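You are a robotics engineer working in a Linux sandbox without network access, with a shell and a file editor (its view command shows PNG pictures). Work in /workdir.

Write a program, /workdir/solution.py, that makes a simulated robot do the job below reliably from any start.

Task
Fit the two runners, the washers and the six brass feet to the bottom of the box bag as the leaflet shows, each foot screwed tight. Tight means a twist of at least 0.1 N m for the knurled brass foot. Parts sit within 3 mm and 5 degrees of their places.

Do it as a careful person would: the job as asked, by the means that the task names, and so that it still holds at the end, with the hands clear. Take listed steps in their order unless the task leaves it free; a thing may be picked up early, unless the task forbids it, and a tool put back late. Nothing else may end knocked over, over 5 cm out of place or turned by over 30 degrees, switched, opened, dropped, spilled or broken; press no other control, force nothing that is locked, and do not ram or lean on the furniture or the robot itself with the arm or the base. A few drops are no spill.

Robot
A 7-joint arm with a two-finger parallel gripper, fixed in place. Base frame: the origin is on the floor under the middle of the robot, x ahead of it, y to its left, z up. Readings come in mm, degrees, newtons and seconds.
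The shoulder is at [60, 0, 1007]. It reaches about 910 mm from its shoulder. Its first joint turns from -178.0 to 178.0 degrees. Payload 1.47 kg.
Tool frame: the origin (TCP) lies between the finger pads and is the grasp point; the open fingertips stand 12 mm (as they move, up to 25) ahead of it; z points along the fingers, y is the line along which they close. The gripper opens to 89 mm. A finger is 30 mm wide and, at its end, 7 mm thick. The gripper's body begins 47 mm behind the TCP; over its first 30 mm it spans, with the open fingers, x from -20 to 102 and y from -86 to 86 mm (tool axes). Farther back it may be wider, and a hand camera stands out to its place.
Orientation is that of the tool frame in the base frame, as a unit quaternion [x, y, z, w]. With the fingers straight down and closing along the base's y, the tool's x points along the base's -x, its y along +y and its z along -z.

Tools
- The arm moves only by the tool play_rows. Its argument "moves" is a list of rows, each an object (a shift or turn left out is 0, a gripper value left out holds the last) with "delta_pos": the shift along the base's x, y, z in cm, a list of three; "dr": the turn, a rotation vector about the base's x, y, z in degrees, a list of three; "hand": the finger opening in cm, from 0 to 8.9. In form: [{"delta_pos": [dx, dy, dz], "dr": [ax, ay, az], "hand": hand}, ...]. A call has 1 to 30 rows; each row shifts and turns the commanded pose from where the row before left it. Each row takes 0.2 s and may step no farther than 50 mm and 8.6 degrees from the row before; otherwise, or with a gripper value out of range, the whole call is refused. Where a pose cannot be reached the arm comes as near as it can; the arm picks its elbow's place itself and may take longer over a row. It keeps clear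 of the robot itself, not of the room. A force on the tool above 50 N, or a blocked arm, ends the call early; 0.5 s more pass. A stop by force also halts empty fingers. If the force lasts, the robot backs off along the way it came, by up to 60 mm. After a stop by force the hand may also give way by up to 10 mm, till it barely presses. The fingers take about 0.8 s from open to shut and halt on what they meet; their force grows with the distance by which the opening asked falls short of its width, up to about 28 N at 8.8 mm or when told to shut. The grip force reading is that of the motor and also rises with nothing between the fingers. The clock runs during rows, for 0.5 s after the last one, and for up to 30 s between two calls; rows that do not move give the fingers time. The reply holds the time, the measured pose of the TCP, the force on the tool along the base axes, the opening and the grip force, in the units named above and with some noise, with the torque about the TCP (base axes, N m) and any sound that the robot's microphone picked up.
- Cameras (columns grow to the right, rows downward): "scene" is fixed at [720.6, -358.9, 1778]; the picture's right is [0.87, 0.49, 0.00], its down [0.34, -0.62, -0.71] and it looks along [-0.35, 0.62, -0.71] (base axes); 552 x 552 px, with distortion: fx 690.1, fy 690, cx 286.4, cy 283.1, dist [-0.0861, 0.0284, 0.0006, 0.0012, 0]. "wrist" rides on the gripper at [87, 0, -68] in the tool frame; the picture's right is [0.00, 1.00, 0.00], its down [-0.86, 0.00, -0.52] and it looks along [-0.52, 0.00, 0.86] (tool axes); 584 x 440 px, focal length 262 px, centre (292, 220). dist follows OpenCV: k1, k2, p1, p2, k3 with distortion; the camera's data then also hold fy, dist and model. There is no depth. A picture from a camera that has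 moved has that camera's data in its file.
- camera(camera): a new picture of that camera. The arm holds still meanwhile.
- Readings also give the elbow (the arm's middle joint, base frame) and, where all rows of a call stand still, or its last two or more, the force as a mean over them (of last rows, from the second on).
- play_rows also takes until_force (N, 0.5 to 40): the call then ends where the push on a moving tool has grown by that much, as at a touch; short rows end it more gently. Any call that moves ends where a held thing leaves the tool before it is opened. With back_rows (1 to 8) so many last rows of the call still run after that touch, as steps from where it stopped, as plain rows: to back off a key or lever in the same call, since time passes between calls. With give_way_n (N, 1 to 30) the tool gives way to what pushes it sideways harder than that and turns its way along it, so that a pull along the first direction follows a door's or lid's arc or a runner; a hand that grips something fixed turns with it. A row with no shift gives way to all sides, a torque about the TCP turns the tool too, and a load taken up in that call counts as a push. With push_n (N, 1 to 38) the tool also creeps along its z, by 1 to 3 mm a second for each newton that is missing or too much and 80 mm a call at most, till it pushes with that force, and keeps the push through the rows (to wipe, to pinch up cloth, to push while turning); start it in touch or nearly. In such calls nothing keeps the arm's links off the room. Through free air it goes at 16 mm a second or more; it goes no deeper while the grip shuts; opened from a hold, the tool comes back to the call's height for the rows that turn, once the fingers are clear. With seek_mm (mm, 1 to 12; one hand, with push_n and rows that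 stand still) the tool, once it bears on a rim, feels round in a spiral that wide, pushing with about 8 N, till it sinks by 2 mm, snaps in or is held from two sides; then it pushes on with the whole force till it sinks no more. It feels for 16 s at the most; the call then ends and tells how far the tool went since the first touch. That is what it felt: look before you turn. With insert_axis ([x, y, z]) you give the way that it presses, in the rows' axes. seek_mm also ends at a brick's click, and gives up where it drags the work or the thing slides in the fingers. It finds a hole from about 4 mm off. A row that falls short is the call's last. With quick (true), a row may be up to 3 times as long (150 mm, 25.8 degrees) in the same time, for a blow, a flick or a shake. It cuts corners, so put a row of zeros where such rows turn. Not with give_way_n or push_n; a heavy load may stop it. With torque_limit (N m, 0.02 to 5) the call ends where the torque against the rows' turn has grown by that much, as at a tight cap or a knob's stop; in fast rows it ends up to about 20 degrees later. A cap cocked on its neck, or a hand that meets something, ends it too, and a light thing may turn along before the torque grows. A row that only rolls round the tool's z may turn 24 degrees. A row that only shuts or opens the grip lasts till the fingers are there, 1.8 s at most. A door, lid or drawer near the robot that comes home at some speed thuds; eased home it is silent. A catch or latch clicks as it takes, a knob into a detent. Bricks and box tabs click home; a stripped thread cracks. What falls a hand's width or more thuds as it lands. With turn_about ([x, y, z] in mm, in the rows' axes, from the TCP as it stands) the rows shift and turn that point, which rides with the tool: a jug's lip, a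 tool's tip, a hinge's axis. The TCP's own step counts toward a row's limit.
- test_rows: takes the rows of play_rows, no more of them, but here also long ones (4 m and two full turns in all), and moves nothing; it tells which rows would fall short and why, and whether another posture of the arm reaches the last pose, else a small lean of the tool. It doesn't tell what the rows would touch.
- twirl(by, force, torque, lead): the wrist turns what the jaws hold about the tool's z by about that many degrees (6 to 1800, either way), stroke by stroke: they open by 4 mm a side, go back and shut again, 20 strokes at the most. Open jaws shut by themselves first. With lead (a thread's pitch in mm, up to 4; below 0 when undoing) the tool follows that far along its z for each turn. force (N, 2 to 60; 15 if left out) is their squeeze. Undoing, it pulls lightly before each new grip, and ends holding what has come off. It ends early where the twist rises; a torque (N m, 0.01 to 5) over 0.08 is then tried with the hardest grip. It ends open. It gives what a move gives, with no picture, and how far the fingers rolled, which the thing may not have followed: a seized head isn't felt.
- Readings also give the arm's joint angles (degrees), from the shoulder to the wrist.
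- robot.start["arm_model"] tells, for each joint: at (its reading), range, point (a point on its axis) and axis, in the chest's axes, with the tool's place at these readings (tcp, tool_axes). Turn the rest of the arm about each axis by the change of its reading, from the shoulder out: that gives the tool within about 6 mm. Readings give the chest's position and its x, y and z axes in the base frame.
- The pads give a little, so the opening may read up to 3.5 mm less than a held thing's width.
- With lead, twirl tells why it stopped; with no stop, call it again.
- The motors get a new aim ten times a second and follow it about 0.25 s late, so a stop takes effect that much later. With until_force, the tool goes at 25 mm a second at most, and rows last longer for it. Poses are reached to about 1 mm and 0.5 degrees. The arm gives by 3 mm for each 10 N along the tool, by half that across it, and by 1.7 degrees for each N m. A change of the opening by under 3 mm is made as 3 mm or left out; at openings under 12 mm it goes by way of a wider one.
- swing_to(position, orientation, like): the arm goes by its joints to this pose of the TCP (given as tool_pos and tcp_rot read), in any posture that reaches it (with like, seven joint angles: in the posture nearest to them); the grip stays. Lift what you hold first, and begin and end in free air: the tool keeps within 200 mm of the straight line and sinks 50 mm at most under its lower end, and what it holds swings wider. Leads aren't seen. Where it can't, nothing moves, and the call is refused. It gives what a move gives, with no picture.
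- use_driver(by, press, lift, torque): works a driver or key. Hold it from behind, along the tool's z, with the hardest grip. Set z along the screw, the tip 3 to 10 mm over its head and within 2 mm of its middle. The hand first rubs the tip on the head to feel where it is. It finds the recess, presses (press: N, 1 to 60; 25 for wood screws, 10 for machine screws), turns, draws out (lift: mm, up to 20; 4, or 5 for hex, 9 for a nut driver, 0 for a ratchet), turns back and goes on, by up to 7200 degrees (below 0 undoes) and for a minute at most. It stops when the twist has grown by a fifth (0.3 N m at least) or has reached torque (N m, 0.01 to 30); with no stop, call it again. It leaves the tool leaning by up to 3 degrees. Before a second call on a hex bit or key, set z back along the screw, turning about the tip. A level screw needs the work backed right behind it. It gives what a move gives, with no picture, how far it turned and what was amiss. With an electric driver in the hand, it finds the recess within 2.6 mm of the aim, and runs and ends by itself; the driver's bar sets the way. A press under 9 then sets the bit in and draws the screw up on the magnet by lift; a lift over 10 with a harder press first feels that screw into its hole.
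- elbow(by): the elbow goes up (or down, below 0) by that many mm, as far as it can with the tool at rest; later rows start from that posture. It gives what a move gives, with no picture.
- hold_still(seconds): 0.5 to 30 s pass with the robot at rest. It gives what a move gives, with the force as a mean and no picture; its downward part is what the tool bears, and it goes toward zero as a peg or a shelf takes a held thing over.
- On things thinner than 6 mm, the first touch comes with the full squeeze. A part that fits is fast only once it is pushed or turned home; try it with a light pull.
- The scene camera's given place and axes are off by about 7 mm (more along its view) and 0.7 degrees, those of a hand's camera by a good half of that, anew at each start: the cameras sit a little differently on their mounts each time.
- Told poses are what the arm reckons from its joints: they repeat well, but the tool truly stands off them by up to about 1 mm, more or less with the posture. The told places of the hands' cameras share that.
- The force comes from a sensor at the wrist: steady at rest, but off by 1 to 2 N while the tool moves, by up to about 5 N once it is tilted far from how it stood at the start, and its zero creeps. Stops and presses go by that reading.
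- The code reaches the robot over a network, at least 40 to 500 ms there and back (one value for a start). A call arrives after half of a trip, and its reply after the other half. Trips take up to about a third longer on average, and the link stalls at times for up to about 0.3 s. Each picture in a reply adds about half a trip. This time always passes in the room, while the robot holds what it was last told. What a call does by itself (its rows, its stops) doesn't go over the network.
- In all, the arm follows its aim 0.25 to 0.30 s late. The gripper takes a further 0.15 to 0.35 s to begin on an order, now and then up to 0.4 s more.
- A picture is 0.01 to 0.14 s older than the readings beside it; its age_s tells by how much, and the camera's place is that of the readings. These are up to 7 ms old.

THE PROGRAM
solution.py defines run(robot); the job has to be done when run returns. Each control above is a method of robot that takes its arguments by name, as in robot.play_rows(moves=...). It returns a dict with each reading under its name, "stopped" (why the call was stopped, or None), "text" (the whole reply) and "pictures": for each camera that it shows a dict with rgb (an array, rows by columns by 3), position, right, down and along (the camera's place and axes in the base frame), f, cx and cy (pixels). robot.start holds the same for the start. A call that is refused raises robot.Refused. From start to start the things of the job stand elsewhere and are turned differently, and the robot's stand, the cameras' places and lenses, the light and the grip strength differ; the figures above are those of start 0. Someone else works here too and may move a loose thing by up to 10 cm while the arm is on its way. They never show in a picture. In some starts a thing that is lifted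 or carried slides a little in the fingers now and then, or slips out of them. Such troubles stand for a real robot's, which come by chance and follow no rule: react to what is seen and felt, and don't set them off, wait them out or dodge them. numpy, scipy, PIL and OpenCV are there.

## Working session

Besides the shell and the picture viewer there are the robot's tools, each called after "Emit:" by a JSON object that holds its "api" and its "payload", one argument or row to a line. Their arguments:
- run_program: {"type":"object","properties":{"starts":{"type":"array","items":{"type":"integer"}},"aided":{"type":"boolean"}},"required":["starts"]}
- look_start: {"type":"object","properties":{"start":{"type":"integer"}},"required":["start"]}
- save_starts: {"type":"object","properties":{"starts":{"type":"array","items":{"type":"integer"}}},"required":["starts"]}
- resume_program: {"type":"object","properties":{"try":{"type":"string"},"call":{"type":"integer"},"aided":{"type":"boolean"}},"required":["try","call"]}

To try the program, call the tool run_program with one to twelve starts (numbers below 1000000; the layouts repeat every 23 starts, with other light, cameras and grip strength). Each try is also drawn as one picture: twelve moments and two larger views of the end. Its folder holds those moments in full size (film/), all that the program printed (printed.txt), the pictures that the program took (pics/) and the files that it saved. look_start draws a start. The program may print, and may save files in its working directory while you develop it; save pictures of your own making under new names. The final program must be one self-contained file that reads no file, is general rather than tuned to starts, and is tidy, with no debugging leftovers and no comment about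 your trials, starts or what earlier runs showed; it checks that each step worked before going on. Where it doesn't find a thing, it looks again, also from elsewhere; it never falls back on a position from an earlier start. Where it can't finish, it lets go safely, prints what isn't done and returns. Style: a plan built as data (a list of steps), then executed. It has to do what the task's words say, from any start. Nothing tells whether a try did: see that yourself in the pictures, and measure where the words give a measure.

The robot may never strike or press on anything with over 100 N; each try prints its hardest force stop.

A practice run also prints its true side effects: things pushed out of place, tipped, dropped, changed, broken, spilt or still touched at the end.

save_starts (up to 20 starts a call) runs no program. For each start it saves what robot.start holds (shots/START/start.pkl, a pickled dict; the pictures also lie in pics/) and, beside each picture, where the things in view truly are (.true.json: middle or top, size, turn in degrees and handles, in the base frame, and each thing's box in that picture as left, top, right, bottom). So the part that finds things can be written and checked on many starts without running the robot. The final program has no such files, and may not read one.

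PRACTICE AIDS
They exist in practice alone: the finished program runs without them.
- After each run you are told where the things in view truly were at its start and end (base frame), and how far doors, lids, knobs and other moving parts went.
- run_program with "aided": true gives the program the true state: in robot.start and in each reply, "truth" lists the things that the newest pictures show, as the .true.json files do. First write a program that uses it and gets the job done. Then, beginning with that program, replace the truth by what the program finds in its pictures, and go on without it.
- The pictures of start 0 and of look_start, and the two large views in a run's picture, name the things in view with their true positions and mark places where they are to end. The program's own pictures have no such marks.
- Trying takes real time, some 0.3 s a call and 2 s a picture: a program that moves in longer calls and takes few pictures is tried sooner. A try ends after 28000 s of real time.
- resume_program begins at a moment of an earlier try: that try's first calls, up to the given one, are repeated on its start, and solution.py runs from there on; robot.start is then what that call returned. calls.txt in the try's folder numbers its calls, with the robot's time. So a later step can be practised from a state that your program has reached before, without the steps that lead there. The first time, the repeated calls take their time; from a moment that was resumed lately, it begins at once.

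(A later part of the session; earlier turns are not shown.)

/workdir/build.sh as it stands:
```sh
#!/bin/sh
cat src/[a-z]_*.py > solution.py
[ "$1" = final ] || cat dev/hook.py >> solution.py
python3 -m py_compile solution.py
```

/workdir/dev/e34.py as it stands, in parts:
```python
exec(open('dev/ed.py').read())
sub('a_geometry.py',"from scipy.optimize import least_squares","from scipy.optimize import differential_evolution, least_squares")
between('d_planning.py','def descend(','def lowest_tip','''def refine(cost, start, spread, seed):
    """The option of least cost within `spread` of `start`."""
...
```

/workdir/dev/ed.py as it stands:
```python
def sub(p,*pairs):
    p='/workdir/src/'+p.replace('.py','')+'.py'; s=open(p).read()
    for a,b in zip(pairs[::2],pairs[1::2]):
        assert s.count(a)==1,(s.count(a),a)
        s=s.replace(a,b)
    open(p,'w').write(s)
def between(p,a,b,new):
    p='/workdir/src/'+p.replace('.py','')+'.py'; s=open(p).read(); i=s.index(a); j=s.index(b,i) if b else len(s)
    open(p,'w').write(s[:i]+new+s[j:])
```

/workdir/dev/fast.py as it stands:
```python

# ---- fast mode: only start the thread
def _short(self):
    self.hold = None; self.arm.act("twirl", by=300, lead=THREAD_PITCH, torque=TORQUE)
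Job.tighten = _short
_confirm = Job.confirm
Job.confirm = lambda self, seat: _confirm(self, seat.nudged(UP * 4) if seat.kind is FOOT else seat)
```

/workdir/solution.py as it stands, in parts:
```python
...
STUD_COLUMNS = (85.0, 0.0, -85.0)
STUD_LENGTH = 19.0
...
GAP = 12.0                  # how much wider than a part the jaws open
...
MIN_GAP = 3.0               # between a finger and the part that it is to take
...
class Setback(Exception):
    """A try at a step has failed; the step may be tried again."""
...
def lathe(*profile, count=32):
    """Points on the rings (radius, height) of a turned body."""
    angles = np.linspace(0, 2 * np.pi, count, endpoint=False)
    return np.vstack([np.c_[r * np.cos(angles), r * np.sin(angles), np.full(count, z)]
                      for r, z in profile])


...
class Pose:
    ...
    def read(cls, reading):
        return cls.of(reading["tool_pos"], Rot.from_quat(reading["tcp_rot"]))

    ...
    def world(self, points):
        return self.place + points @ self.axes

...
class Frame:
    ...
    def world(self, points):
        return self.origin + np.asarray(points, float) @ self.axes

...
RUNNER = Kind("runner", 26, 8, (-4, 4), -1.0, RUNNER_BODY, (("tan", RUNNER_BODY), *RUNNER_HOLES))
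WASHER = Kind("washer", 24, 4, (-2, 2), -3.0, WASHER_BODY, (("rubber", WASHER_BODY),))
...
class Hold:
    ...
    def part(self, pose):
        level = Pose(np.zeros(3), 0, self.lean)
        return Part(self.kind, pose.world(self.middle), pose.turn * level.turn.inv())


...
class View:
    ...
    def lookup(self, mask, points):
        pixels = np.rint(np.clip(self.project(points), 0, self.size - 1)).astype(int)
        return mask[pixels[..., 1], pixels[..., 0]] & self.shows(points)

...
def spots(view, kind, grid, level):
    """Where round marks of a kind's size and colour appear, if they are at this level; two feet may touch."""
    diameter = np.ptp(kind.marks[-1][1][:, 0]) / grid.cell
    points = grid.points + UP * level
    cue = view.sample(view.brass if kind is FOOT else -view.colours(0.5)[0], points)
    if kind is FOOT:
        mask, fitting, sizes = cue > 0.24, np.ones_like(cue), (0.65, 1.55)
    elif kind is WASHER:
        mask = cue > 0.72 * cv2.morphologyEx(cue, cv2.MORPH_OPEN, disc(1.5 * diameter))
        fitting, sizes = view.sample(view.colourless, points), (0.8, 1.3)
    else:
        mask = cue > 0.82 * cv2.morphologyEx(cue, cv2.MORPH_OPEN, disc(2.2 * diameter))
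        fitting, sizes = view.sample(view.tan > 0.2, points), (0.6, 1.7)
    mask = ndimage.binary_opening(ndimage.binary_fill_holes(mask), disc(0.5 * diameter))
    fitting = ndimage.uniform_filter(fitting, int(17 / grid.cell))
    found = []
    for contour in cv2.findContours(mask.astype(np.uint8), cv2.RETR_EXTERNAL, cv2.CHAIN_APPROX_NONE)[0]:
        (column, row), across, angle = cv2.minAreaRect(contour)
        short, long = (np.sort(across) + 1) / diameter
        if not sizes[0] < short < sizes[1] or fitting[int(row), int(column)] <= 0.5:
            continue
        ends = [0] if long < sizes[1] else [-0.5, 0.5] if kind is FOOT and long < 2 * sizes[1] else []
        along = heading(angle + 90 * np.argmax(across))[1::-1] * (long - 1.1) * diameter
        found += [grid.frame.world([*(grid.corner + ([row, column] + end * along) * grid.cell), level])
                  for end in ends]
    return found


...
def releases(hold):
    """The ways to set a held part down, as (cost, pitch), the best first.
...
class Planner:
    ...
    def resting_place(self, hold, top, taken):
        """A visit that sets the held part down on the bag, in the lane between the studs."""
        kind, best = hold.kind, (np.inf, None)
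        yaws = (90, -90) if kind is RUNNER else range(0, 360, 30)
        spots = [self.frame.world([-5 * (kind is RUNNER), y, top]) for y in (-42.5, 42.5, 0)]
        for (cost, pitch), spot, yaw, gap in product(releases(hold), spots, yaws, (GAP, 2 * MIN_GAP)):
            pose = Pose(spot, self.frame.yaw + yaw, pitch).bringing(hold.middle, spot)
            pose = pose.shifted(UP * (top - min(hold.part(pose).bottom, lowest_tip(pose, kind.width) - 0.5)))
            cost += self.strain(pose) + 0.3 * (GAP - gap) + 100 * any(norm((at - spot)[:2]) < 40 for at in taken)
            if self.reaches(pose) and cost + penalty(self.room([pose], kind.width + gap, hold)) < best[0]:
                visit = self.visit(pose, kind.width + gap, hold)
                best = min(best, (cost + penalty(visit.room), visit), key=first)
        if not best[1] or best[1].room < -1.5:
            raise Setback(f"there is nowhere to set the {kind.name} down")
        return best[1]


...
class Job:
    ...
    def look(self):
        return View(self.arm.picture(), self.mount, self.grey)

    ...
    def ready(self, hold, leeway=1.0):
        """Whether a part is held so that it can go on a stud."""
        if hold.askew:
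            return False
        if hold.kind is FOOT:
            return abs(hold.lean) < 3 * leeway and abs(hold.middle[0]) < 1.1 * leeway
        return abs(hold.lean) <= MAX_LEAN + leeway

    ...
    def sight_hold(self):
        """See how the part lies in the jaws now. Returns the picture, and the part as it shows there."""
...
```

```bash
cd /workdir; python3 - <<'E'
exec(open('dev/ed.py').read())
sub('f_job','''        if kind is WASHER:
            self.sight_hold()
            if not self.ready(self.hold, leeway=10.0):
                raise Setback("the washer has tipped over on its stud")
''','''        if kind is WASHER and not self.threaded():
            raise Setback("the stud does not show through the washer")

    def threaded(self):
        """Whether the stud's tip is seen in the middle of the held washer."""
        view, middle = self.look(), self.hold.part(self.arm.pose).place
        tip = np.r_[middle[:2], self.top + STUD_LENGTH]
        return (view.lookup(view.brass > 0.2, tip + lathe((1.5, -2))).any()
                and view.lookup(view.black, middle + lathe((8, WASHER.height / 2))).mean() > 0.7)
''')
sub('d_planning','''        spots = [self.frame.world([-5 * (kind is RUNNER), y, top]) for y in (-42.5, 42.5, 0)]
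        for (cost, pitch), spot, yaw, gap in product(releases(hold), spots, yaws, (GAP, 2 * MIN_GAP)):
''','''        for (cost, pitch), y, yaw, gap in product(releases(hold), (-42.5, 42.5, 0), yaws, (GAP, 2 * MIN_GAP)):
            spot = self.frame.world([-5 * (kind is RUNNER), y, top])
            cost += 25 * (y in STUD_COLUMNS and kind is not RUNNER)
''')
E
./build.sh; cat dev/fast.py >> solution.py; cp -r src /tmp/src_037
```

```text
(no output)
```

Emit:
{"api": "run_program", "payload": {
  "starts": [46,47,48,49,50,52,53,54,55,57,59,62],
  "aided": true
}}

```text
start 46: the program ran to its end; ended at 1049 s after 475 calls; force stops 0; side effects: none; picture: runs/037_start46/film.png
truly, at the start (base frame, mm): tan leather runner middle [234.0, 350.0, 759.0], turned -49.0 degrees; tan leather runner middle [276.0, 386.0, 759.0], turned -49.0 degrees; black washer middle [168.0, 590.0, 758.0], turned -45.0 degrees; black washer middle [211.0, 632.0, 758.0], turned -45.0 degrees; black washer middle [253.0, 674.0, 758.0], turned -45.0 degrees; black washer middle [438.0, 268.0, 758.0], turned -45.0 degrees; black washer middle [480.0, 311.0, 758.0], turned -45.0 degrees; black washer middle [522.0, 353.0, 758.0], turned -45.0 degrees; knurled brass foot middle [186.0, 521.0, 747.0], turned -140.0 degrees; knurled brass foot middle [120.0, 494.0, 747.0], turned 46.0 degrees; knurled brass foot middle [287.0, 628.0, 747.0], turned -131.0 degrees; knurled brass foot middle [621.0, 399.0, 747.0], turned -124.0 degrees; knurled brass foot middle [548.0, 487.0, 747.0], turned -13.0 degrees; knurled brass foot middle [536.0, 429.0, 747.0], turned -77.0 degrees; upturned box bag middle [372.0, 478.0, 816.0], turned -45.0 degrees; fittings board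 middle [191.0, 651.0, 751.0], turned -45.0 degrees
truly, at the end (base frame, mm): tan leather runner middle [400.0, 506.0, 867.0], turned -45.0 degrees; tan leather runner middle [347.0, 454.0, 867.0], turned -45.0 degrees; black washer middle [340.0, 566.0, 873.0], turned -56.0 degrees; black washer middle [407.0, 394.0, 873.0], turned -78.0 degrees; black washer middle [459.0, 446.0, 873.0], turned -19.0 degrees; black washer middle [400.0, 506.0, 873.0], turned -10.0 degrees; knurled brass foot middle [399.0, 506.0, 886.0], turned -158.0 degrees; knurled brass foot middle [339.0, 566.0, 886.0], turned 83.0 degrees; knurled brass foot middle [407.0, 394.0, 886.0], turned -159.0 degrees; knurled brass foot middle [459.0, 446.0, 886.0], turned -40.0 degrees; knurled brass foot middle [287.0, 514.0, 886.0], turned 85.0 degrees; upturned box bag middle [371.0, 478.0, 816.0], turned -45.0 degrees; runner rest middle [258.0, 337.0, 747.0], turned -49.0 degrees; fittings board middle [499.0, 292.0, 751.0], turned -45.0 degrees; red tint bottle middle [515.0, 99.0, 782.0], turned -49.0 degrees; black tint bottle middle [571.0, 155.0, 782.0], turned -25.0 degrees
lay the far runner: the arm was stopped: stopped in row 8: the held thing left the tool; the commanded pose is now the measured one
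lay the far runner: the runner lay in too tight a place and had to be drawn out
The job is done.

start 47: the program ran to its end; ended at 903 s after 388 calls; force stops 0; side effects: none; picture: runs/037_start47/film.png
truly, at the start (base frame, mm): tan leather runner middle [333.0, 173.0, 759.0], turned -89.0 degrees; tan leather runner middle [389.0, 173.0, 759.0], turned -89.0 degrees; black washer middle [449.0, 370.0, 758.0], turned -90.0 degrees; black washer middle [509.0, 370.0, 758.0], turned -90.0 degrees; black washer middle [569.0, 370.0, 758.0], turned -90.0 degrees; black washer middle [380.0, -7.0, 758.0], turned -89.0 degrees; black washer middle [440.0, -6.0, 758.0], turned -89.0 degrees; black washer middle [500.0, -5.0, 758.0], turned -89.0 degrees; knurled brass foot middle [366.0, 354.0, 747.0], turned 28.0 degrees; knurled brass foot middle [634.0, 346.0, 747.0], turned 32.0 degrees; knurled brass foot middle [489.0, 484.0, 747.0], turned 42.0 degrees; knurled brass foot middle [698.0, 152.0, 747.0], turned 97.0 degrees; knurled brass foot middle [661.0, 87.0, 747.0], turned -131.0 degrees; knurled brass foot middle [608.0, -109.0, 747.0], turned 39.0 degrees; upturned box bag middle [551.0, 175.0, 816.0], turned -90.0 degrees; runner rest middle [361.0, 173.0, 747.0], turned -89.0 degrees
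truly, at the end (base frame, mm): tan leather runner middle [590.0, 175.0, 867.0], turned -90.0 degrees; tan leather runner middle [517.0, 175.0, 867.0], turned -90.0 degrees; black washer middle [517.0, 176.0, 873.0], turned -120.0 degrees; black washer middle [517.0, 90.0, 873.0], turned -120.0 degrees; black washer middle [591.0, 259.0, 873.0], turned -90.0 degrees; black washer middle [517.0, 260.0, 873.0], turned -61.0 degrees; black washer middle [591.0, 175.0, 873.0], turned -75.0 degrees; knurled brass foot middle [517.0, 260.0, 886.0], turned 71.0 degrees; knurled brass foot middle [517.0, 175.0, 886.0], turned 2.0 degrees; knurled brass foot middle [516.0, 90.0, 886.0], turned -144.0 degrees; knurled brass foot middle [591.0, 175.0, 886.0], turned 122.0 degrees; knurled brass foot middle [590.0, 90.0, 886.0], turned -33.0 degrees; knurled brass foot middle [591.0, 260.0, 886.0], turned 160.0 degrees; upturned box bag middle [551.0, 175.0, 816.0], turned -90.0 degrees; runner rest middle [361.0, 173.0, 747.0], turned -89.0 degrees; fittings board middle [440.0, -33.0, 751.0], turned -89.0 degrees
The job is done.

start 48: the program ran to its end; ended at 1742 s after 704 calls; force stops 0; side effects: none; picture: runs/037_start48/film.png
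truly, at the start (base frame, mm): tan leather runner middle [453.0, 206.0, 759.0], turned -103.0 degrees; tan leather runner middle [507.0, 193.0, 759.0], turned -103.0 degrees; black washer middle [526.0, 369.0, 758.0], turned -80.0 degrees; black washer middle [585.0, 379.0, 758.0], turned -80.0 degrees; black washer middle [644.0, 390.0, 758.0], turned -80.0 degrees; black washer middle [549.0, -20.0, 758.0], turned -90.0 degrees; black washer middle [609.0, -20.0, 758.0], turned -90.0 degrees; black washer middle [669.0, -20.0, 758.0], turned -90.0 degrees; knurled brass foot middle [702.0, 400.0, 747.0], turned 27.0 degrees; knurled brass foot middle [793.0, 361.0, 747.0], turned 52.0 degrees; knurled brass foot middle [481.0, -102.0, 747.0], turned -20.0 degrees; knurled brass foot middle [533.0, 52.0, 747.0], turned -130.0 degrees; knurled brass foot middle [550.0, -134.0, 747.0], turned -46.0 degrees
truly, at the end (base frame, mm): tan leather runner middle [689.0, 176.0, 867.0], turned -90.0 degrees; tan leather runner middle [616.0, 176.0, 867.0], turned -90.0 degrees; black washer middle [690.0, 261.0, 873.0], turned -104.0 degrees; black washer middle [689.0, 91.0, 873.0], turned -93.0 degrees; black washer middle [617.0, 261.0, 873.0], turned -60.0 degrees; black washer middle [616.0, 91.0, 873.0], turned -82.0 degrees; knurled brass foot middle [616.0, 261.0, 886.0], turned 126.0 degrees; knurled brass foot middle [616.0, 91.0, 886.0], turned 48.0 degrees; knurled brass foot middle [690.0, 261.0, 886.0], turned 76.0 degrees; knurled brass foot middle [690.0, 91.0, 886.0], turned 116.0 degrees; runner rest middle [480.0, 200.0, 747.0], turned -103.0 degrees; upturned box bag middle [650.0, 176.0, 816.0], turned -90.0 degrees; fittings board middle [609.0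, -47.0, 751.0], turned -90.0 degrees; red tint bottle middle [484.0, -194.0, 782.0], turned -94.0 degrees; black tint bottle middle [563.0, -194.0, 782.0], turned -70.0 degrees; fittings board middle [580.0, 406.0, 751.0], turned -80.0 degrees
screw on the near middle foot: the arm was stopped: stopped in row 12: the force on the tool changed by as much as was asked; the commanded pose now lies on the row's line, as far along as the tool got
screw on the near middle foot: the arm was stopped: stopped in row 3: the held thing left the tool; the commanded pose is now the measured one
screw on the near middle foot: the arm was stopped: stopped in row 11: the force on the tool changed by as much as was asked; the commanded pose now lies on the row's line, as far along as the tool got
screw on the near right foot: the arm was stopped: stopped in row 12: the force on the tool changed by as much as was asked; the commanded pose now lies on the row's line, as far along as the tool got
screw on the near right foot: the arm was stopped: stopped in row 12: the force on the tool changed by as much as was asked; the commanded pose now lies on the row's line, as far along as the tool got
screw on the near right foot: the arm was stopped: stopped in row 12: the force on the tool changed by as much as was asked; the commanded pose now lies on the row's line, as far along as the tool got
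screw on the near right foot: the foot is not where it was seen
screw on the near right foot: the arm was stopped: stopped in row 11: the force on the tool changed by as much as was asked; the commanded pose now lies on the row's line, as far along as the tool got
screw on the near right foot: the arm was stopped: stopped in row 11: the force on the tool changed by as much as was asked; the commanded pose now lies on the row's line, as far along as the tool got
screw on the near right foot: the foot is not where it was seen
The job is done.

start 49: the program ran to its end; ended at 985 s after 413 calls; force stops 0; side effects: none; picture: runs/037_start49/film.png
truly, at the start (base frame, mm): tan leather runner middle [156.0, 435.0, 759.0], turned -34.0 degrees; tan leather runner middle [187.0, 482.0, 759.0], turned -34.0 degrees; black washer middle [77.0, 584.0, 758.0], turned -47.0 degrees; black washer middle [121.0, 625.0, 758.0], turned -47.0 degrees; black washer middle [165.0, 667.0, 758.0], turned -47.0 degrees; black washer middle [362.0, 349.0, 758.0], turned -43.0 degrees; black washer middle [403.0, 393.0, 758.0], turned -43.0 degrees; black washer middle [444.0, 437.0, 758.0], turned -43.0 degrees; knurled brass foot middle [185.0, 764.0, 747.0], turned 125.0 degrees; knurled brass foot middle [-5.0, 547.0, 747.0], turned 87.0 degrees; knurled brass foot middle [250.0, 718.0, 747.0], turned 169.0 degrees; knurled brass foot middle [534.0, 439.0, 747.0], turned 88.0 degrees; knurled brass foot middle [444.0, 589.0, 747.0], turned -55.0 degrees; knurled brass foot middle [493.0, 301.0, 747.0], turned -103.0 degrees
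truly, at the end (base frame, mm): tan leather runner middle [328.0, 576.0, 867.0], turned -45.0 degrees; tan leather runner middle [276.0, 525.0, 867.0], turned -45.0 degrees; black washer middle [268.0, 637.0, 873.0], turned -61.0 degrees; black washer middle [388.0, 516.0, 873.0], turned -77.0 degrees; black washer middle [337.0, 464.0, 873.0], turned -143.0 degrees; black washer middle [328.0, 577.0, 873.0], turned -27.0 degrees; black washer middle [277.0, 525.0, 873.0], turned 37.0 degrees; black washer middle [216.0, 584.0, 873.0], turned 34.0 degrees; knurled brass foot middle [216.0, 585.0, 886.0], turned 171.0 degrees; knurled brass foot middle [276.0, 524.0, 886.0], turned 134.0 degrees; knurled brass foot middle [336.0, 464.0, 886.0], turned -44.0 degrees; knurled brass foot middle [329.0, 577.0, 886.0], turned -124.0 degrees; knurled brass foot middle [389.0, 517.0, 886.0], turned -23.0 degrees; knurled brass foot middle [268.0, 637.0, 886.0], turned 75.0 degrees; upturned box bag middle [300.0, 549.0, 816.0], turned -45.0 degrees; runner rest middle [171.0, 458.0, 747.0], turned -34.0 degrees
The job is done.

start 50: the program ran to its end; ended at 973 s after 417 calls; force stops 0; side effects: none; picture: runs/037_start50/film.png
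truly, at the start (base frame, mm): tan leather runner middle [445.0, 93.0, 759.0], turned -88.0 degrees; tan leather runner middle [501.0, 95.0, 759.0], turned -88.0 degrees; black washer middle [549.0, 270.0, 758.0], turned -90.0 degrees; black washer middle [609.0, 270.0, 758.0], turned -90.0 degrees; black washer middle [669.0, 270.0, 758.0], turned -90.0 degrees; black washer middle [547.0, -115.0, 758.0], turned -88.0 degrees; black washer middle [607.0, -113.0, 758.0], turned -88.0 degrees; black washer middle [667.0, -112.0, 758.0], turned -88.0 degrees; knurled brass foot middle [568.0, 373.0, 747.0], turned 108.0 degrees; knurled brass foot middle [468.0, 293.0, 747.0], turned -11.0 degrees; knurled brass foot middle [574.0, 220.0, 747.0], turned 64.0 degrees; knurled brass foot middle [461.0, -74.0, 747.0], turned 136.0 degrees; knurled brass foot middle [772.0, -108.0, 747.0], turned -175.0 degrees; knurled brass foot middle [446.0, -171.0, 747.0], turned -53.0 degrees
truly, at the end (base frame, mm): tan leather runner middle [689.0, 74.0, 867.0], turned -90.0 degrees; tan leather runner middle [616.0, 74.0, 867.0], turned -90.0 degrees; black washer middle [616.0, 159.0, 873.0], turned -103.0 degrees; black washer middle [690.0, 159.0, 873.0], turned -100.0 degrees; black washer middle [690.0, 74.0, 873.0], turned -117.0 degrees; black washer middle [616.0, 74.0, 873.0], turned -56.0 degrees; black washer middle [690.0, -11.0, 873.0], turned -43.0 degrees; knurled brass foot middle [616.0, 74.0, 886.0], turned -86.0 degrees; knurled brass foot middle [690.0, 159.0, 886.0], turned 36.0 degrees; knurled brass foot middle [616.0, 159.0, 886.0], turned 40.0 degrees; knurled brass foot middle [690.0, 74.0, 886.0], turned -152.0 degrees; knurled brass foot middle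 [690.0, -11.0, 886.0], turned -119.0 degrees; runner rest middle [473.0, 94.0, 747.0], turned -88.0 degrees; upturned box bag middle [650.0, 74.0, 816.0], turned -90.0 degrees; fittings board middle [607.0, -140.0, 751.0], turned -88.0 degrees; fittings board middle [609.0, 297.0, 751.0], turned -90.0 degrees
screw on the far left foot: the foot has moved
The job is done.

start 52: the program ran to its end; ended at 886 s after 401 calls; force stops 0; side effects: none; picture: runs/037_start52/film.png
truly, at the start (base frame, mm): tan leather runner middle [172.0, 349.0, 759.0], turned -45.0 degrees; tan leather runner middle [211.0, 388.0, 759.0], turned -45.0 degrees; black washer middle [97.0, 522.0, 758.0], turned -45.0 degrees; black washer middle [139.0, 564.0, 758.0], turned -45.0 degrees; black washer middle [182.0, 606.0, 758.0], turned -45.0 degrees; black washer middle [390.0, 231.0, 758.0], turned -23.0 degrees; black washer middle [414.0, 286.0, 758.0], turned -23.0 degrees; black washer middle [437.0, 341.0, 758.0], turned -23.0 degrees; knurled brass foot middle [223.0, 746.0, 747.0], turned -173.0 degrees; knurled brass foot middle [58.0, 461.0, 747.0], turned 152.0 degrees; knurled brass foot middle [117.0, 630.0, 755.0], turned 90.0 degrees; knurled brass foot middle [307.0, 219.0, 747.0], turned -121.0 degrees; knurled brass foot middle [182.0, 274.0, 747.0], turned 65.0 degrees; knurled brass foot middle [352.0, 165.0, 747.0], turned -108.0 degrees; upturned box bag middle [301.0, 478.0, 816.0], turned -45.0 degrees; runner rest middle [191.0, 368.0, 747.0], turned -45.0 degrees
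truly, at the end (base frame, mm): tan leather runner middle [329.0, 507.0, 867.0], turned -45.0 degrees; tan leather runner middle [277.0, 455.0, 867.0], turned -45.0 degrees; black washer middle [216.0, 515.0, 873.0], turned -51.0 degrees; black washer middle [337.0, 395.0, 873.0], turned -114.0 degrees; black washer middle [276.0, 454.0, 873.0], turned -94.0 degrees; black washer middle [268.0, 567.0, 873.0], turned 21.0 degrees; black washer middle [389.0, 447.0, 873.0], turned 26.0 degrees; knurled brass foot middle [336.0, 394.0, 886.0], turned -130.0 degrees; knurled brass foot middle [329.0, 507.0, 886.0], turned -118.0 degrees; knurled brass foot middle [216.0, 515.0, 886.0], turned 134.0 degrees; knurled brass foot middle [269.0, 567.0, 886.0], turned -32.0 degrees; knurled brass foot middle [276.0, 455.0, 886.0], turned 141.0 degrees; knurled brass foot middle [389.0, 447.0, 886.0], turned -24.0 degrees; upturned box bag middle [301.0, 479.0, 816.0], turned -45.0 degrees; runner rest middle [191.0, 368.0, 747.0], turned -45.0 degrees; fittings board middle [438.0, 275.0, 751.0], turned -23.0 degrees
The job is done.

start 53: the program ran to its end; ended at 1288 s after 535 calls; force stops 0; side effects: none; picture: runs/037_start53/film.png
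truly, at the start (base frame, mm): tan leather runner middle [452.0, 257.0, 759.0], turned -83.0 degrees; tan leather runner middle [508.0, 264.0, 759.0], turned -83.0 degrees; black washer middle [549.0, 420.0, 758.0], turned -90.0 degrees; black washer middle [609.0, 420.0, 758.0], turned -90.0 degrees; black washer middle [669.0, 420.0, 758.0], turned -90.0 degrees; black washer middle [535.0, 37.0, 758.0], turned -90.0 degrees; black washer middle [595.0, 38.0, 758.0], turned -90.0 degrees; black washer middle [655.0, 38.0, 758.0], turned -90.0 degrees; knurled brass foot middle [445.0, 398.0, 747.0], turned -114.0 degrees; knurled brass foot middle [760.0, 434.0, 747.0], turned 3.0 degrees; knurled brass foot middle [732.0, 518.0, 747.0], turned -55.0 degrees; knurled brass foot middle [752.0, 3.0, 747.0], turned 87.0 degrees; knurled brass foot middle [749.0, 71.0, 747.0], turned -114.0 degrees; knurled brass foot middle [556.0, -77.0, 747.0], turned 74.0 degrees; runner rest middle [480.0, 261.0, 747.0], turned -83.0 degrees; upturned box bag middle [651.0, 225.0, 816.0], turned -90.0 degrees
truly, at the end (base frame, mm): tan leather runner middle [690.0, 225.0, 867.0], turned -90.0 degrees; tan leather runner middle [616.0, 225.0, 867.0], turned -90.0 degrees; black washer middle [690.0, 309.0, 873.0], turned -103.0 degrees; black washer middle [616.0, 224.0, 873.0], turned -98.0 degrees; black washer middle [690.0, 224.0, 873.0], turned -102.0 degrees; black washer middle [616.0, 139.0, 873.0], turned -74.0 degrees; black washer middle [690.0, 139.0, 873.0], turned -93.0 degrees; black washer middle [616.0, 309.0, 873.0], turned -14.0 degrees; knurled brass foot middle [690.0, 140.0, 886.0], turned -84.0 degrees; knurled brass foot middle [616.0, 225.0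, 886.0], turned 45.0 degrees; knurled brass foot middle [616.0, 310.0, 886.0], turned -53.0 degrees; knurled brass foot middle [690.0, 225.0, 886.0], turned 112.0 degrees; knurled brass foot middle [616.0, 140.0, 886.0], turned -168.0 degrees; knurled brass foot middle [690.0, 310.0, 886.0], turned -131.0 degrees; runner rest middle [480.0, 261.0, 747.0], turned -83.0 degrees; upturned box bag middle [650.0, 225.0, 816.0], turned -90.0 degrees
screw on the far right foot: the arm was stopped: stopped in row 6: the held thing left the tool; the commanded pose is now the measured one
screw on the near left foot: the arm was stopped: stopped in row 5: the held thing left the tool; the commanded pose is now the measured one
screw on the near right foot: the foot lay in too tight a place and had to be drawn out
screw on the near right foot: the arm was stopped: it fell short
The job is done.

start 54: the program ran to its end; ended at 979 s after 433 calls; force stops 0; side effects: none; picture: runs/037_start54/film.png
truly, at the start (base frame, mm): tan leather runner middle [348.0, 57.0, 759.0], turned -79.0 degrees; tan leather runner middle [403.0, 67.0, 759.0], turned -79.0 degrees; black washer middle [432.0, 303.0, 758.0], turned -100.0 degrees; black washer middle [491.0, 293.0, 758.0], turned -100.0 degrees; black washer middle [550.0, 283.0, 758.0], turned -100.0 degrees; black washer middle [484.0, -155.0, 758.0], turned -93.0 degrees; black washer middle [544.0, -158.0, 758.0], turned -93.0 degrees; black washer middle [604.0, -162.0, 758.0], turned -93.0 degrees; knurled brass foot middle [362.0, 318.0, 747.0], turned 65.0 degrees; knurled brass foot middle [695.0, 366.0, 747.0], turned -48.0 degrees; knurled brass foot middle [437.0, 206.0, 747.0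], turned 137.0 degrees; knurled brass foot middle [405.0, -201.0, 747.0], turned 90.0 degrees; knurled brass foot middle [665.0, -128.0, 747.0], turned -144.0 degrees; knurled brass foot middle [334.0, -74.0, 747.0], turned 176.0 degrees; black tint bottle middle [463.0, -294.0, 782.0], turned -70.0 degrees; blue tint bottle middle [542.0, -294.0, 782.0], turned -106.0 degrees
truly, at the end (base frame, mm): tan leather runner middle [591.0, 75.0, 867.0], turned -90.0 degrees; tan leather runner middle [517.0, 74.0, 867.0], turned -90.0 degrees; black washer middle [591.0, 159.0, 873.0], turned -135.0 degrees; black washer middle [518.0, 74.0, 873.0], turned -115.0 degrees; black washer middle [518.0, 160.0, 873.0], turned -115.0 degrees; black washer middle [591.0, 74.0, 873.0], turned -58.0 degrees; black washer middle [591.0, -10.0, 873.0], turned -73.0 degrees; black washer middle [517.0, -11.0, 873.0], turned -69.0 degrees; knurled brass foot middle [517.0, -11.0, 886.0], turned 81.0 degrees; knurled brass foot middle [517.0, 74.0, 886.0], turned 2.0 degrees; knurled brass foot middle [591.0, 74.0, 886.0], turned -164.0 degrees; knurled brass foot middle [517.0, 159.0, 886.0], turned -166.0 degrees; knurled brass foot middle [591.0, 159.0, 886.0], turned -54.0 degrees; knurled brass foot middle [591.0, -11.0, 886.0], turned -99.0 degrees; upturned box bag middle [552.0, 74.0, 816.0], turned -90.0 degrees; runner rest middle [376.0, 62.0, 747.0], turned -79.0 degrees
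screw on the far middle foot: the foot has moved
The job is done.

start 55: the program ran to its end; ended at 1008 s after 443 calls; force stops 0; side effects: none; picture: runs/037_start55/film.png
truly, at the start (base frame, mm): tan leather runner middle [279.0, 152.0, 759.0], turned -90.0 degrees; tan leather runner middle [335.0, 152.0, 759.0], turned -90.0 degrees; black washer middle [326.0, 395.0, 758.0], turned -88.0 degrees; black washer middle [386.0, 398.0, 758.0], turned -88.0 degrees; black washer middle [446.0, 400.0, 758.0], turned -88.0 degrees; black washer middle [383.0, -17.0, 758.0], turned -89.0 degrees; black washer middle [443.0, -17.0, 758.0], turned -89.0 degrees; black washer middle [503.0, -16.0, 758.0], turned -89.0 degrees; knurled brass foot middle [220.0, 224.0, 747.0], turned -155.0 degrees; knurled brass foot middle [576.0, 462.0, 747.0], turned 51.0 degrees; knurled brass foot middle [282.0, 311.0, 747.0], turned -19.0 degrees; knurled brass foot middle [433.0, -129.0, 747.0], turned -142.0 degrees; knurled brass foot middle [556.0, -28.0, 747.0], turned -74.0 degrees; knurled brass foot middle [313.0, -52.0, 747.0], turned 112.0 degrees; upturned box bag middle [451.0, 175.0, 816.0], turned -90.0 degrees; runner rest middle [307.0, 152.0, 747.0], turned -90.0 degrees
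truly, at the end (base frame, mm): tan leather runner middle [491.0, 174.0, 867.0], turned -89.0 degrees; tan leather runner middle [417.0, 174.0, 867.0], turned -90.0 degrees; black washer middle [490.0, 260.0, 873.0], turned -122.0 degrees; black washer middle [492.0, 90.0, 873.0], turned -113.0 degrees; black washer middle [491.0, 174.0, 873.0], turned -127.0 degrees; black washer middle [417.0, 259.0, 873.0], turned -38.0 degrees; black washer middle [417.0, 174.0, 873.0], turned -39.0 degrees; black washer middle [418.0, 90.0, 873.0], turned -52.0 degrees; knurled brass foot middle [416.0, 259.0, 886.0], turned -125.0 degrees; knurled brass foot middle [417.0, 89.0, 886.0], turned -142.0 degrees; knurled brass foot middle [491.0, 175.0, 886.0], turned 3.0 degrees; knurled brass foot middle [490.0, 260.0, 886.0], turned 55.0 degrees; knurled brass foot middle [417.0, 174.0, 886.0], turned 52.0 degrees; knurled brass foot middle [491.0, 90.0, 886.0], turned -162.0 degrees; upturned box bag middle [451.0, 174.0, 816.0], turned -90.0 degrees; runner rest middle [307.0, 152.0, 747.0], turned -90.0 degrees
screw on the far left foot: the foot has slid in the jaws
The job is done.

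start 57: the program ran to its end; ended at 918 s after 397 calls; force stops 0; side effects: none; picture: runs/037_start57/film.png
truly, at the start (base frame, mm): tan leather runner middle [454.0, 181.0, 759.0], turned -84.0 degrees; tan leather runner middle [509.0, 187.0, 759.0], turned -84.0 degrees; black washer middle [549.0, 370.0, 758.0], turned -90.0 degrees; black washer middle [609.0, 370.0, 758.0], turned -90.0 degrees; black washer middle [669.0, 370.0, 758.0], turned -90.0 degrees; black washer middle [503.0, -43.0, 758.0], turned -98.0 degrees; black washer middle [562.0, -52.0, 758.0], turned -98.0 degrees; black washer middle [622.0, -60.0, 758.0], turned -98.0 degrees; knurled brass foot middle [590.0, 319.0, 747.0], turned 2.0 degrees; knurled brass foot middle [436.0, 388.0, 747.0], turned -107.0 degrees; knurled brass foot middle [747.0, 404.0, 747.0], turned 163.0 degrees; knurled brass foot middle [753.0, -61.0, 747.0], turned -31.0 degrees; knurled brass foot middle [679.0, 12.0, 747.0], turned -162.0 degrees; knurled brass foot middle [702.0, -38.0, 747.0], turned -96.0 degrees; red tint bottle middle [484.0, -194.0, 782.0], turned -94.0 degrees; black tint bottle middle [563.0, -194.0, 782.0], turned -70.0 degrees
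truly, at the end (base frame, mm): tan leather runner middle [690.0, 175.0, 867.0], turned -90.0 degrees; tan leather runner middle [617.0, 174.0, 867.0], turned -90.0 degrees; black washer middle [617.0, 260.0, 873.0], turned -83.0 degrees; black washer middle [691.0, 90.0, 873.0], turned -98.0 degrees; black washer middle [691.0, 175.0, 873.0], turned -90.0 degrees; black washer middle [690.0, 260.0, 873.0], turned -85.0 degrees; black washer middle [617.0, 175.0, 873.0], turned -86.0 degrees; black washer middle [617.0, 89.0, 873.0], turned -86.0 degrees; knurled brass foot middle [617.0, 90.0, 886.0], turned -102.0 degrees; knurled brass foot middle [617.0, 175.0, 886.0], turned -75.0 degrees; knurled brass foot middle [691.0, 175.0, 886.0], turned -146.0 degrees; knurled brass foot middle [691.0, 260.0, 886.0], turned 41.0 degrees; knurled brass foot middle [691.0, 90.0, 886.0], turned 41.0 degrees; knurled brass foot middle [617.0, 260.0, 886.0], turned -8.0 degrees; runner rest middle [482.0, 184.0, 747.0], turned -84.0 degrees; upturned box bag middle [651.0, 175.0, 816.0], turned -90.0 degrees
The job is done.

start 59: the program ran to its end; ended at 904 s after 390 calls; force stops 0; side effects: none; picture: runs/037_start59/film.png
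truly, at the start (base frame, mm): tan leather runner middle [234.0, 332.0, 759.0], turned -36.0 degrees; tan leather runner middle [267.0, 377.0, 759.0], turned -36.0 degrees; black washer middle [162.0, 544.0, 758.0], turned -45.0 degrees; black washer middle [204.0, 586.0, 758.0], turned -45.0 degrees; black washer middle [247.0, 629.0, 758.0], turned -45.0 degrees; black washer middle [458.0, 296.0, 758.0], turned -69.0 degrees; black washer middle [514.0, 317.0, 758.0], turned -69.0 degrees; black washer middle [570.0, 339.0, 758.0], turned -69.0 degrees; knurled brass foot middle [292.0, 674.0, 747.0], turned -44.0 degrees; knurled brass foot middle [92.0, 528.0, 747.0], turned -97.0 degrees; knurled brass foot middle [215.0, 539.0, 747.0], turned 50.0 degrees; knurled brass foot middle [542.0, 229.0, 749.0], turned 30.0 degrees; knurled brass foot middle [590.0, 441.0, 747.0], turned 22.0 degrees; knurled brass foot middle [423.0, 163.0, 747.0], turned -120.0 degrees; runner rest middle [251.0, 355.0, 747.0], turned -36.0 degrees; upturned box bag middle [372.0, 478.0, 816.0], turned -45.0 degrees
truly, at the end (base frame, mm): tan leather runner middle [400.0, 505.0, 867.0], turned -45.0 degrees; tan leather runner middle [348.0, 454.0, 867.0], turned -45.0 degrees; black washer middle [399.0, 506.0, 873.0], turned -56.0 degrees; black washer middle [340.0, 566.0, 873.0], turned -54.0 degrees; black washer middle [287.0, 514.0, 873.0], turned -57.0 degrees; black washer middle [460.0, 445.0, 873.0], turned -56.0 degrees; black washer middle [408.0, 393.0, 873.0], turned -56.0 degrees; knurled brass foot middle [287.0, 514.0, 886.0], turned -24.0 degrees; knurled brass foot middle [400.0, 506.0, 886.0], turned 30.0 degrees; knurled brass foot middle [407.0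, 393.0, 886.0], turned -80.0 degrees; knurled brass foot middle [340.0, 566.0, 886.0], turned 121.0 degrees; knurled brass foot middle [460.0, 446.0, 886.0], turned -44.0 degrees; upturned box bag middle [371.0, 478.0, 816.0], turned -45.0 degrees; runner rest middle [251.0, 355.0, 747.0], turned -36.0 degrees; fittings board middle [520.0, 289.0, 751.0], turned -70.0 degrees; fittings board middle [185.0, 605.0, 751.0], turned -45.0 degrees
The job is done.

start 62: the program ran to its end; ended at 1053 s after 493 calls; force stops 0; side effects: none; picture: runs/037_start62/film.png
truly, at the start (base frame, mm): tan leather runner middle [136.0, 384.0, 759.0], turned -45.0 degrees; tan leather runner middle [176.0, 424.0, 759.0], turned -45.0 degrees; black washer middle [45.0, 571.0, 758.0], turned -30.0 degrees; black washer middle [75.0, 623.0, 758.0], turned -30.0 degrees; black washer middle [104.0, 676.0, 758.0], turned -30.0 degrees; black washer middle [332.0, 303.0, 758.0], turned -45.0 degrees; black washer middle [374.0, 346.0, 758.0], turned -45.0 degrees; black washer middle [416.0, 388.0, 758.0], turned -45.0 degrees; knurled brass foot middle [217.0, 711.0, 747.0], turned -106.0 degrees; knurled brass foot middle [24.0, 481.0, 747.0], turned -1.0 degrees; knurled brass foot middle [199.0, 800.0, 747.0], turned 57.0 degrees; knurled brass foot middle [89.0, 373.0, 747.0], turned 154.0 degrees; knurled brass foot middle [402.0, 232.0, 747.0], turned 152.0 degrees; knurled brass foot middle [257.0, 288.0, 747.0], turned 20.0 degrees; runner rest middle [156.0, 404.0, 747.0], turned -45.0 degrees
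truly, at the end (base frame, mm): tan leather runner middle [242.0, 490.0, 867.0], turned 134.0 degrees; tan leather runner middle [295.0, 542.0, 867.0], turned -45.0 degrees; black washer middle [294.0, 541.0, 873.0], turned -47.0 degrees; black washer middle [241.0, 490.0, 873.0], turned -39.0 degrees; black washer middle [235.0, 602.0, 873.0], turned -42.0 degrees; black washer middle [183.0, 550.0, 873.0], turned -13.0 degrees; black washer middle [301.0, 429.0, 873.0], turned -29.0 degrees; black washer middle [354.0, 482.0, 873.0], turned -31.0 degrees; knurled brass foot middle [241.0, 490.0, 886.0], turned 28.0 degrees; knurled brass foot middle [294.0, 542.0, 886.0], turned 9.0 degrees; knurled brass foot middle [182.0, 550.0, 886.0], turned 116.0 degrees; knurled brass foot middle [301.0, 429.0, 886.0], turned -131.0 degrees; knurled brass foot middle [234.0, 602.0, 886.0], turned 147.0 degrees; knurled brass foot middle [354.0, 481.0, 886.0], turned 82.0 degrees; upturned box bag middle [266.0, 514.0, 816.0], turned -45.0 degrees; runner rest middle [156.0, 404.0, 747.0], turned -45.0 degrees
lay the far runner: the arm was stopped: stopped in row 5: the held thing left the tool; the commanded pose is now the measured one
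lay the near runner: the arm was stopped: it fell short
lay the near runner: the runner does not go on its stud
screw on the near left foot: the foot has moved
The job is done.
```

```bash
cd /workdir; grep -v elbow runs/037_start46/trace.txt | sed -n '/lay the far runner/,/lay the near/p' | cut -c1-165 | head -24; echo == 48;  grep -v elbow runs/037_start48/trace.txt | sed -n '/screw on the near middle/,$p' | grep -E "grasp|!!|stopped|locate" | cut -c1-135 | head -48
```

```text
# 35 lay the far runner
    42 locate runner [233.3 350.  759.2] shift [ 0.2 -0.   0. ] tilt 0 true-est [ 0.5  0.1 -0.2] tilt 0
    grasp [-191.2    7.   759.2] yaw 86 p 0 r 0 o 38 room 12 slack 165 [ 0.   0.  19.9] lean -0
    46 last_look runner shift [ 0.  -0.4  0. ] tilt 0.0 err 0.35 true-est [ 0.5  0.5 -0.2] tilt 0
  47 play_rows t77 [233.  349.5 779.1] F [ 0.   0.4 -0.2] g 38. J [112.  10. -46.  14.  29. -78.] None []
  49 play_rows t81 [233.4 349.5 940.5] F [ 0.3 -0.1 -0.3] g 0. J [110. -19. -44. -15.  60. -55.] stopped in row 8: the held thing left the tool; the commande []
  !! 49 the arm was stopped: stopped in row 8: the held thing left the tool; the commanded pose is now the measured one
    map 70 [2, 6, 6] edge 328. top 863. [ 4.2 -2.5  3.3 -0.2  0.4 -0.1]
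    77 locate runner [252.7 369.1 759.3] shift [ 0.3 -0.3 -0.3] tilt 0 true-est [-0.   0.2 -0. ] tilt 180
    nograsp [-164.1    6.6  759. ]
    drag [-201.2   -3.6  791.2] yaw -60 p -2 r -14 o 72 room 12
    drag [-224.   -30.1  791.2] yaw -60 p -2 r -14 o 72 room 12
    drag [-246.9  -56.6  791.2] yaw -60 p -2 r -14 o 72 room 12
  81 play_rows t152 [233.7 335.7 791. ] F [ 0.  -0.6  1.9] g 72.4 J [68. 11. -5. -0. 49. 79.] stopped in row 20: the force on the tool changed by as much  []
  82 play_rows t158 [239.2 267.  785.3] F [-0.5  1.4  4.4] g 74. J [65.  2. -7. -3. 44. 75.] None []
  !! 82 the runner lay in too tight a place and had to be drawn out
    map 101 [2, 5, 6] edge 328. top 863. [ 4.2 -2.5  3.3 -0.2  0.4 -0.1]
    107 locate runner [257.  294.5 759.3] shift [ 0.1 -0.3 -0.2] tilt 0 true-est [-0.2 -0.2 -0.1] tilt 180
    grasp [-213.9  -49.1  759.1] yaw 86 p 0 r 0 o 38 room 12 slack 129 [ 0.   0.  19.9] lean -0
    111 last_look runner shift [-0.3 -0.2  0. ] tilt 0.0 err 0.35 true-est [ 0.1  0.  -0.1] tilt 180
  112 play_rows t215 [256.7 294.8 779. ] F [-0.1  0.   0.5] g 38. J [ 79.   1. -22.   1.  26. -75.] None []
    118 sight_hold runner shift [-0.2  0.3 -0.3] tilt 0.0 err 0.44 true-est [-0.1 -0.5 -0.2] tilt 180
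    118 bag_shift stud shift [0.1 0.2 0. ] tilt 0.0 err 0.13 
    118 bag_shift stud shift [-0.1  0.1  0. ] tilt 0.0 err 0.19 
== 48
    333 locate foot [760.1 149.7 746.5] shift [ 0.1  0.5 -1.4] tilt 0 true-est [-0.2  1.8  1.9] tilt 0
    grasp [106.2 -22.9 745.1] yaw -44 p -1 r 2 o 36 room -1 slack 1 [-11.8   0.   21.9] lean -1
  336 play_rows t765 [769.5 144.4 817.4] F [ 0.9 -0.2 -0.1] g 36. J [ 13.  74. -11.  12.  82.  52.] stopped in row 12: the force on the
  !! 336 the arm was stopped: stopped in row 12: the force on the tool changed by as much as was asked; the commanded pose now lies on 
    363 locate foot [702.3 398.5 745.9] shift [-1.6  1.8  3.2] tilt 0 true-est [ 1.4 -0.3 -2. ] tilt 0
    grasp [ 46.1 227.1 749. ] yaw 15 p 12 r 0 o 30 room 12 slack 21 [-0.  -0.  22.3] lean 12
  370 play_rows t830 [657.7 308.5 939.8] F [ 0.6 -0.7 -0.6] g 0. J [ 21.  33.  10. -11.  57.  24.] stopped in row 3: the held thing lef
  !! 370 the arm was stopped: stopped in row 3: the held thing left the tool; the commanded pose is now the measured one
    376 locate foot [760.1 149.6 747. ] shift [ 0.4  0.3 -0.7] tilt 0 true-est [-0.4  2.1  0.7] tilt 0
    grasp [106.4 -23.2 746.3] yaw -44 p -2 r 3 o 36 room -1 slack 3 [-11.8   0.   21.3] lean -2
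  379 play_rows t881 [769.8 144.5 820.6] F [ 0.7 -0.2 -0.9] g 36. J [11. 71. -1.  4. 78. 54.] stopped in row 11: the force on the tool 
  !! 379 the arm was stopped: stopped in row 11: the force on the tool changed by as much as was asked; the commanded pose now lies on 
    407 locate foot [706.1 337.4 748.2] shift [-0.9 -0.1 -1.8] tilt 180 true-est [-0.2  1.7  0.6] tilt 180
    grasp [ 50.8 164.1 746.4] yaw 133 p -18 r -0 o 28 room 7 slack 14 [-3.1  0.  25.3] lean 162
  418 play_rows t985 [654.1 113.4 888.7] F [ 1.2 -0.4 -1. ] g 18.4 J [ -17.   37.   13.   52.   71. -123.] stopped in row 15: the force
    425 locate foot [654.1 132.4 869.3] shift [ 0.7 -5.1  2.8] tilt 90 true-est [ 0.3  1.6 -0.1] tilt 87
    grasp [  0.8 -46.  872.1] yaw 90 p -14 r 0 o 26 room 2 slack 84 [-4.9  0.  21.2] lean 76
  436 play_rows t1033 [654.1 202.8 888.9] F [ 1.1 -0.6 -0.5] g 18.4 J [ -20.   39.   29.   48.   57. -116.] stopped in row 15: the forc
    443 locate foot [654.2 217.7 869.3] shift [-0.2 -2.   0.5] tilt 0 true-est [0.  1.3 0.2] tilt 0
    grasp [ -0.2  42.4 869.8] yaw 0 p 0 r 0 o 30 room 8 slack 78 [ 0.   0.  20.7] lean 0
  454 play_rows t1065 [616.8 173.7 907.6] F [ 0.5 -0.3 -0.3] g 18.4 J [ 5. 25. 15. -7. 61.  7.] stopped in row 10: the force on the too
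    465 locate foot [759.9 149.5 746.7] shift [ 0.2  0.7 -1. ] tilt 0 true-est [-0.1  1.8  1.3] tilt 0
    grasp [106.1 -22.9 745.7] yaw -44 p -2 r 2 o 34 room -0 slack 1 [-11.4  -0.   21.7] lean -2
  468 play_rows t1145 [769.1 144.  817.9] F [ 1.9 -0.1 -0.8] g 34. J [12. 71. -5.  8. 78. 52.] stopped in row 12: the force on the tool
  !! 468 the arm was stopped: stopped in row 12: the force on the tool changed by as much as was asked; the commanded pose now lies on 
    494 locate foot [760.1 149.7 747. ] shift [ 0.4  0.3 -0.7] tilt 0 true-est [-0.5  2.   0.7] tilt 0
    grasp [106.5 -23.1 746.3] yaw -44 p -3 r 3 o 34 room -0 slack 1 [-11.4   0.   21.7] lean -3
  497 play_rows t1229 [769.  140.1 812.2] F [ 1.3 -0.1 -0.9] g 33.7 J [10. 72. -2.  6. 79. 53.] stopped in row 12: the force on the too
  !! 497 the arm was stopped: stopped in row 12: the force on the tool changed by as much as was asked; the commanded pose now lies on 
    522 locate foot [760.  149.5 746.3] shift [ 0.4  0.9 -0.9] tilt 0 true-est [-0.4  1.6  1.6] tilt 0
    grasp [106.4 -22.7 745.4] yaw -44 p -1 r 2 o 36 room -0 slack 1 [-11.7   0.   21.5] lean -1
  525 play_rows t1315 [770.1 145.  818. ] F [ 0.5 -0.1 -0.5] g 35.7 J [ 14.  71. -10.  11.  79.  52.] stopped in row 12: the force on t
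  !! 525 the arm was stopped: stopped in row 12: the force on the tool changed by as much as was asked; the commanded pose now lies on 
    554 locate foot [788.9 183.9 747.5] None
  !! 554 the foot is not where it was seen
    580 locate foot [760.1 149.7 747.2] shift [ 0.1  0.5 -0.9] tilt 0 true-est [-0.2  1.9  0.8] tilt 0
    grasp [106.2 -22.9 746.2] yaw -44 p -2 r 2 o 35 room -0 slack 1 [-11.8   0.   21.2] lean -2
  583 play_rows t1444 [769.3 144.  820.9] F [ 0.4  0.  -0.9] g 35.4 J [11. 71. -2.  5. 78. 54.] stopped in row 11: the force on the too
  !! 583 the arm was stopped: stopped in row 11: the force on the tool changed by as much as was asked; the commanded pose now lies on 
    608 locate foot [760.1 149.6 747. ] shift [ 0.3  0.8 -1.5] tilt 0 true-est [-0.4  1.6  1.5] tilt 0
    grasp [106.4 -22.7 745.5] yaw -44 p -1 r 1 o 35 room -0 slack 1 [-11.9   0.   21.3] lean -1
  611 play_rows t1530 [769.7 143.9 818.8] F [ 0.6 -0.1 -0.5] g 34.3 J [ 14.  72. -10.  12.  80.  53.] stopped in row 11: the force on t
  !! 611 the arm was stopped: stopped in row 11: the force on the tool changed by as much as was asked; the commanded pose now lies on 
    639 locate foot [776.2 172.1 753.9] None
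  !! 639 the foot is not where it was seen
    666 locate foot [760.1 149.8 746.8] shift [ 0.1  0.7 -1.5] tilt 0 true-est [-0.2  1.6  1.7] tilt 0
    grasp [106.2 -22.6 745.3] yaw -44 p -1 r 2 o 35 room -0 slack 1 [-11.9   0.   21.7] lean -1
  677 play_rows t1680 [659.8 130.1 894.6] F [ 0.4 -0.4 -0.4] g 18.4 J [ -8.  24.  24. -20.  40.  27.] stopped in row 15: the force on t
```

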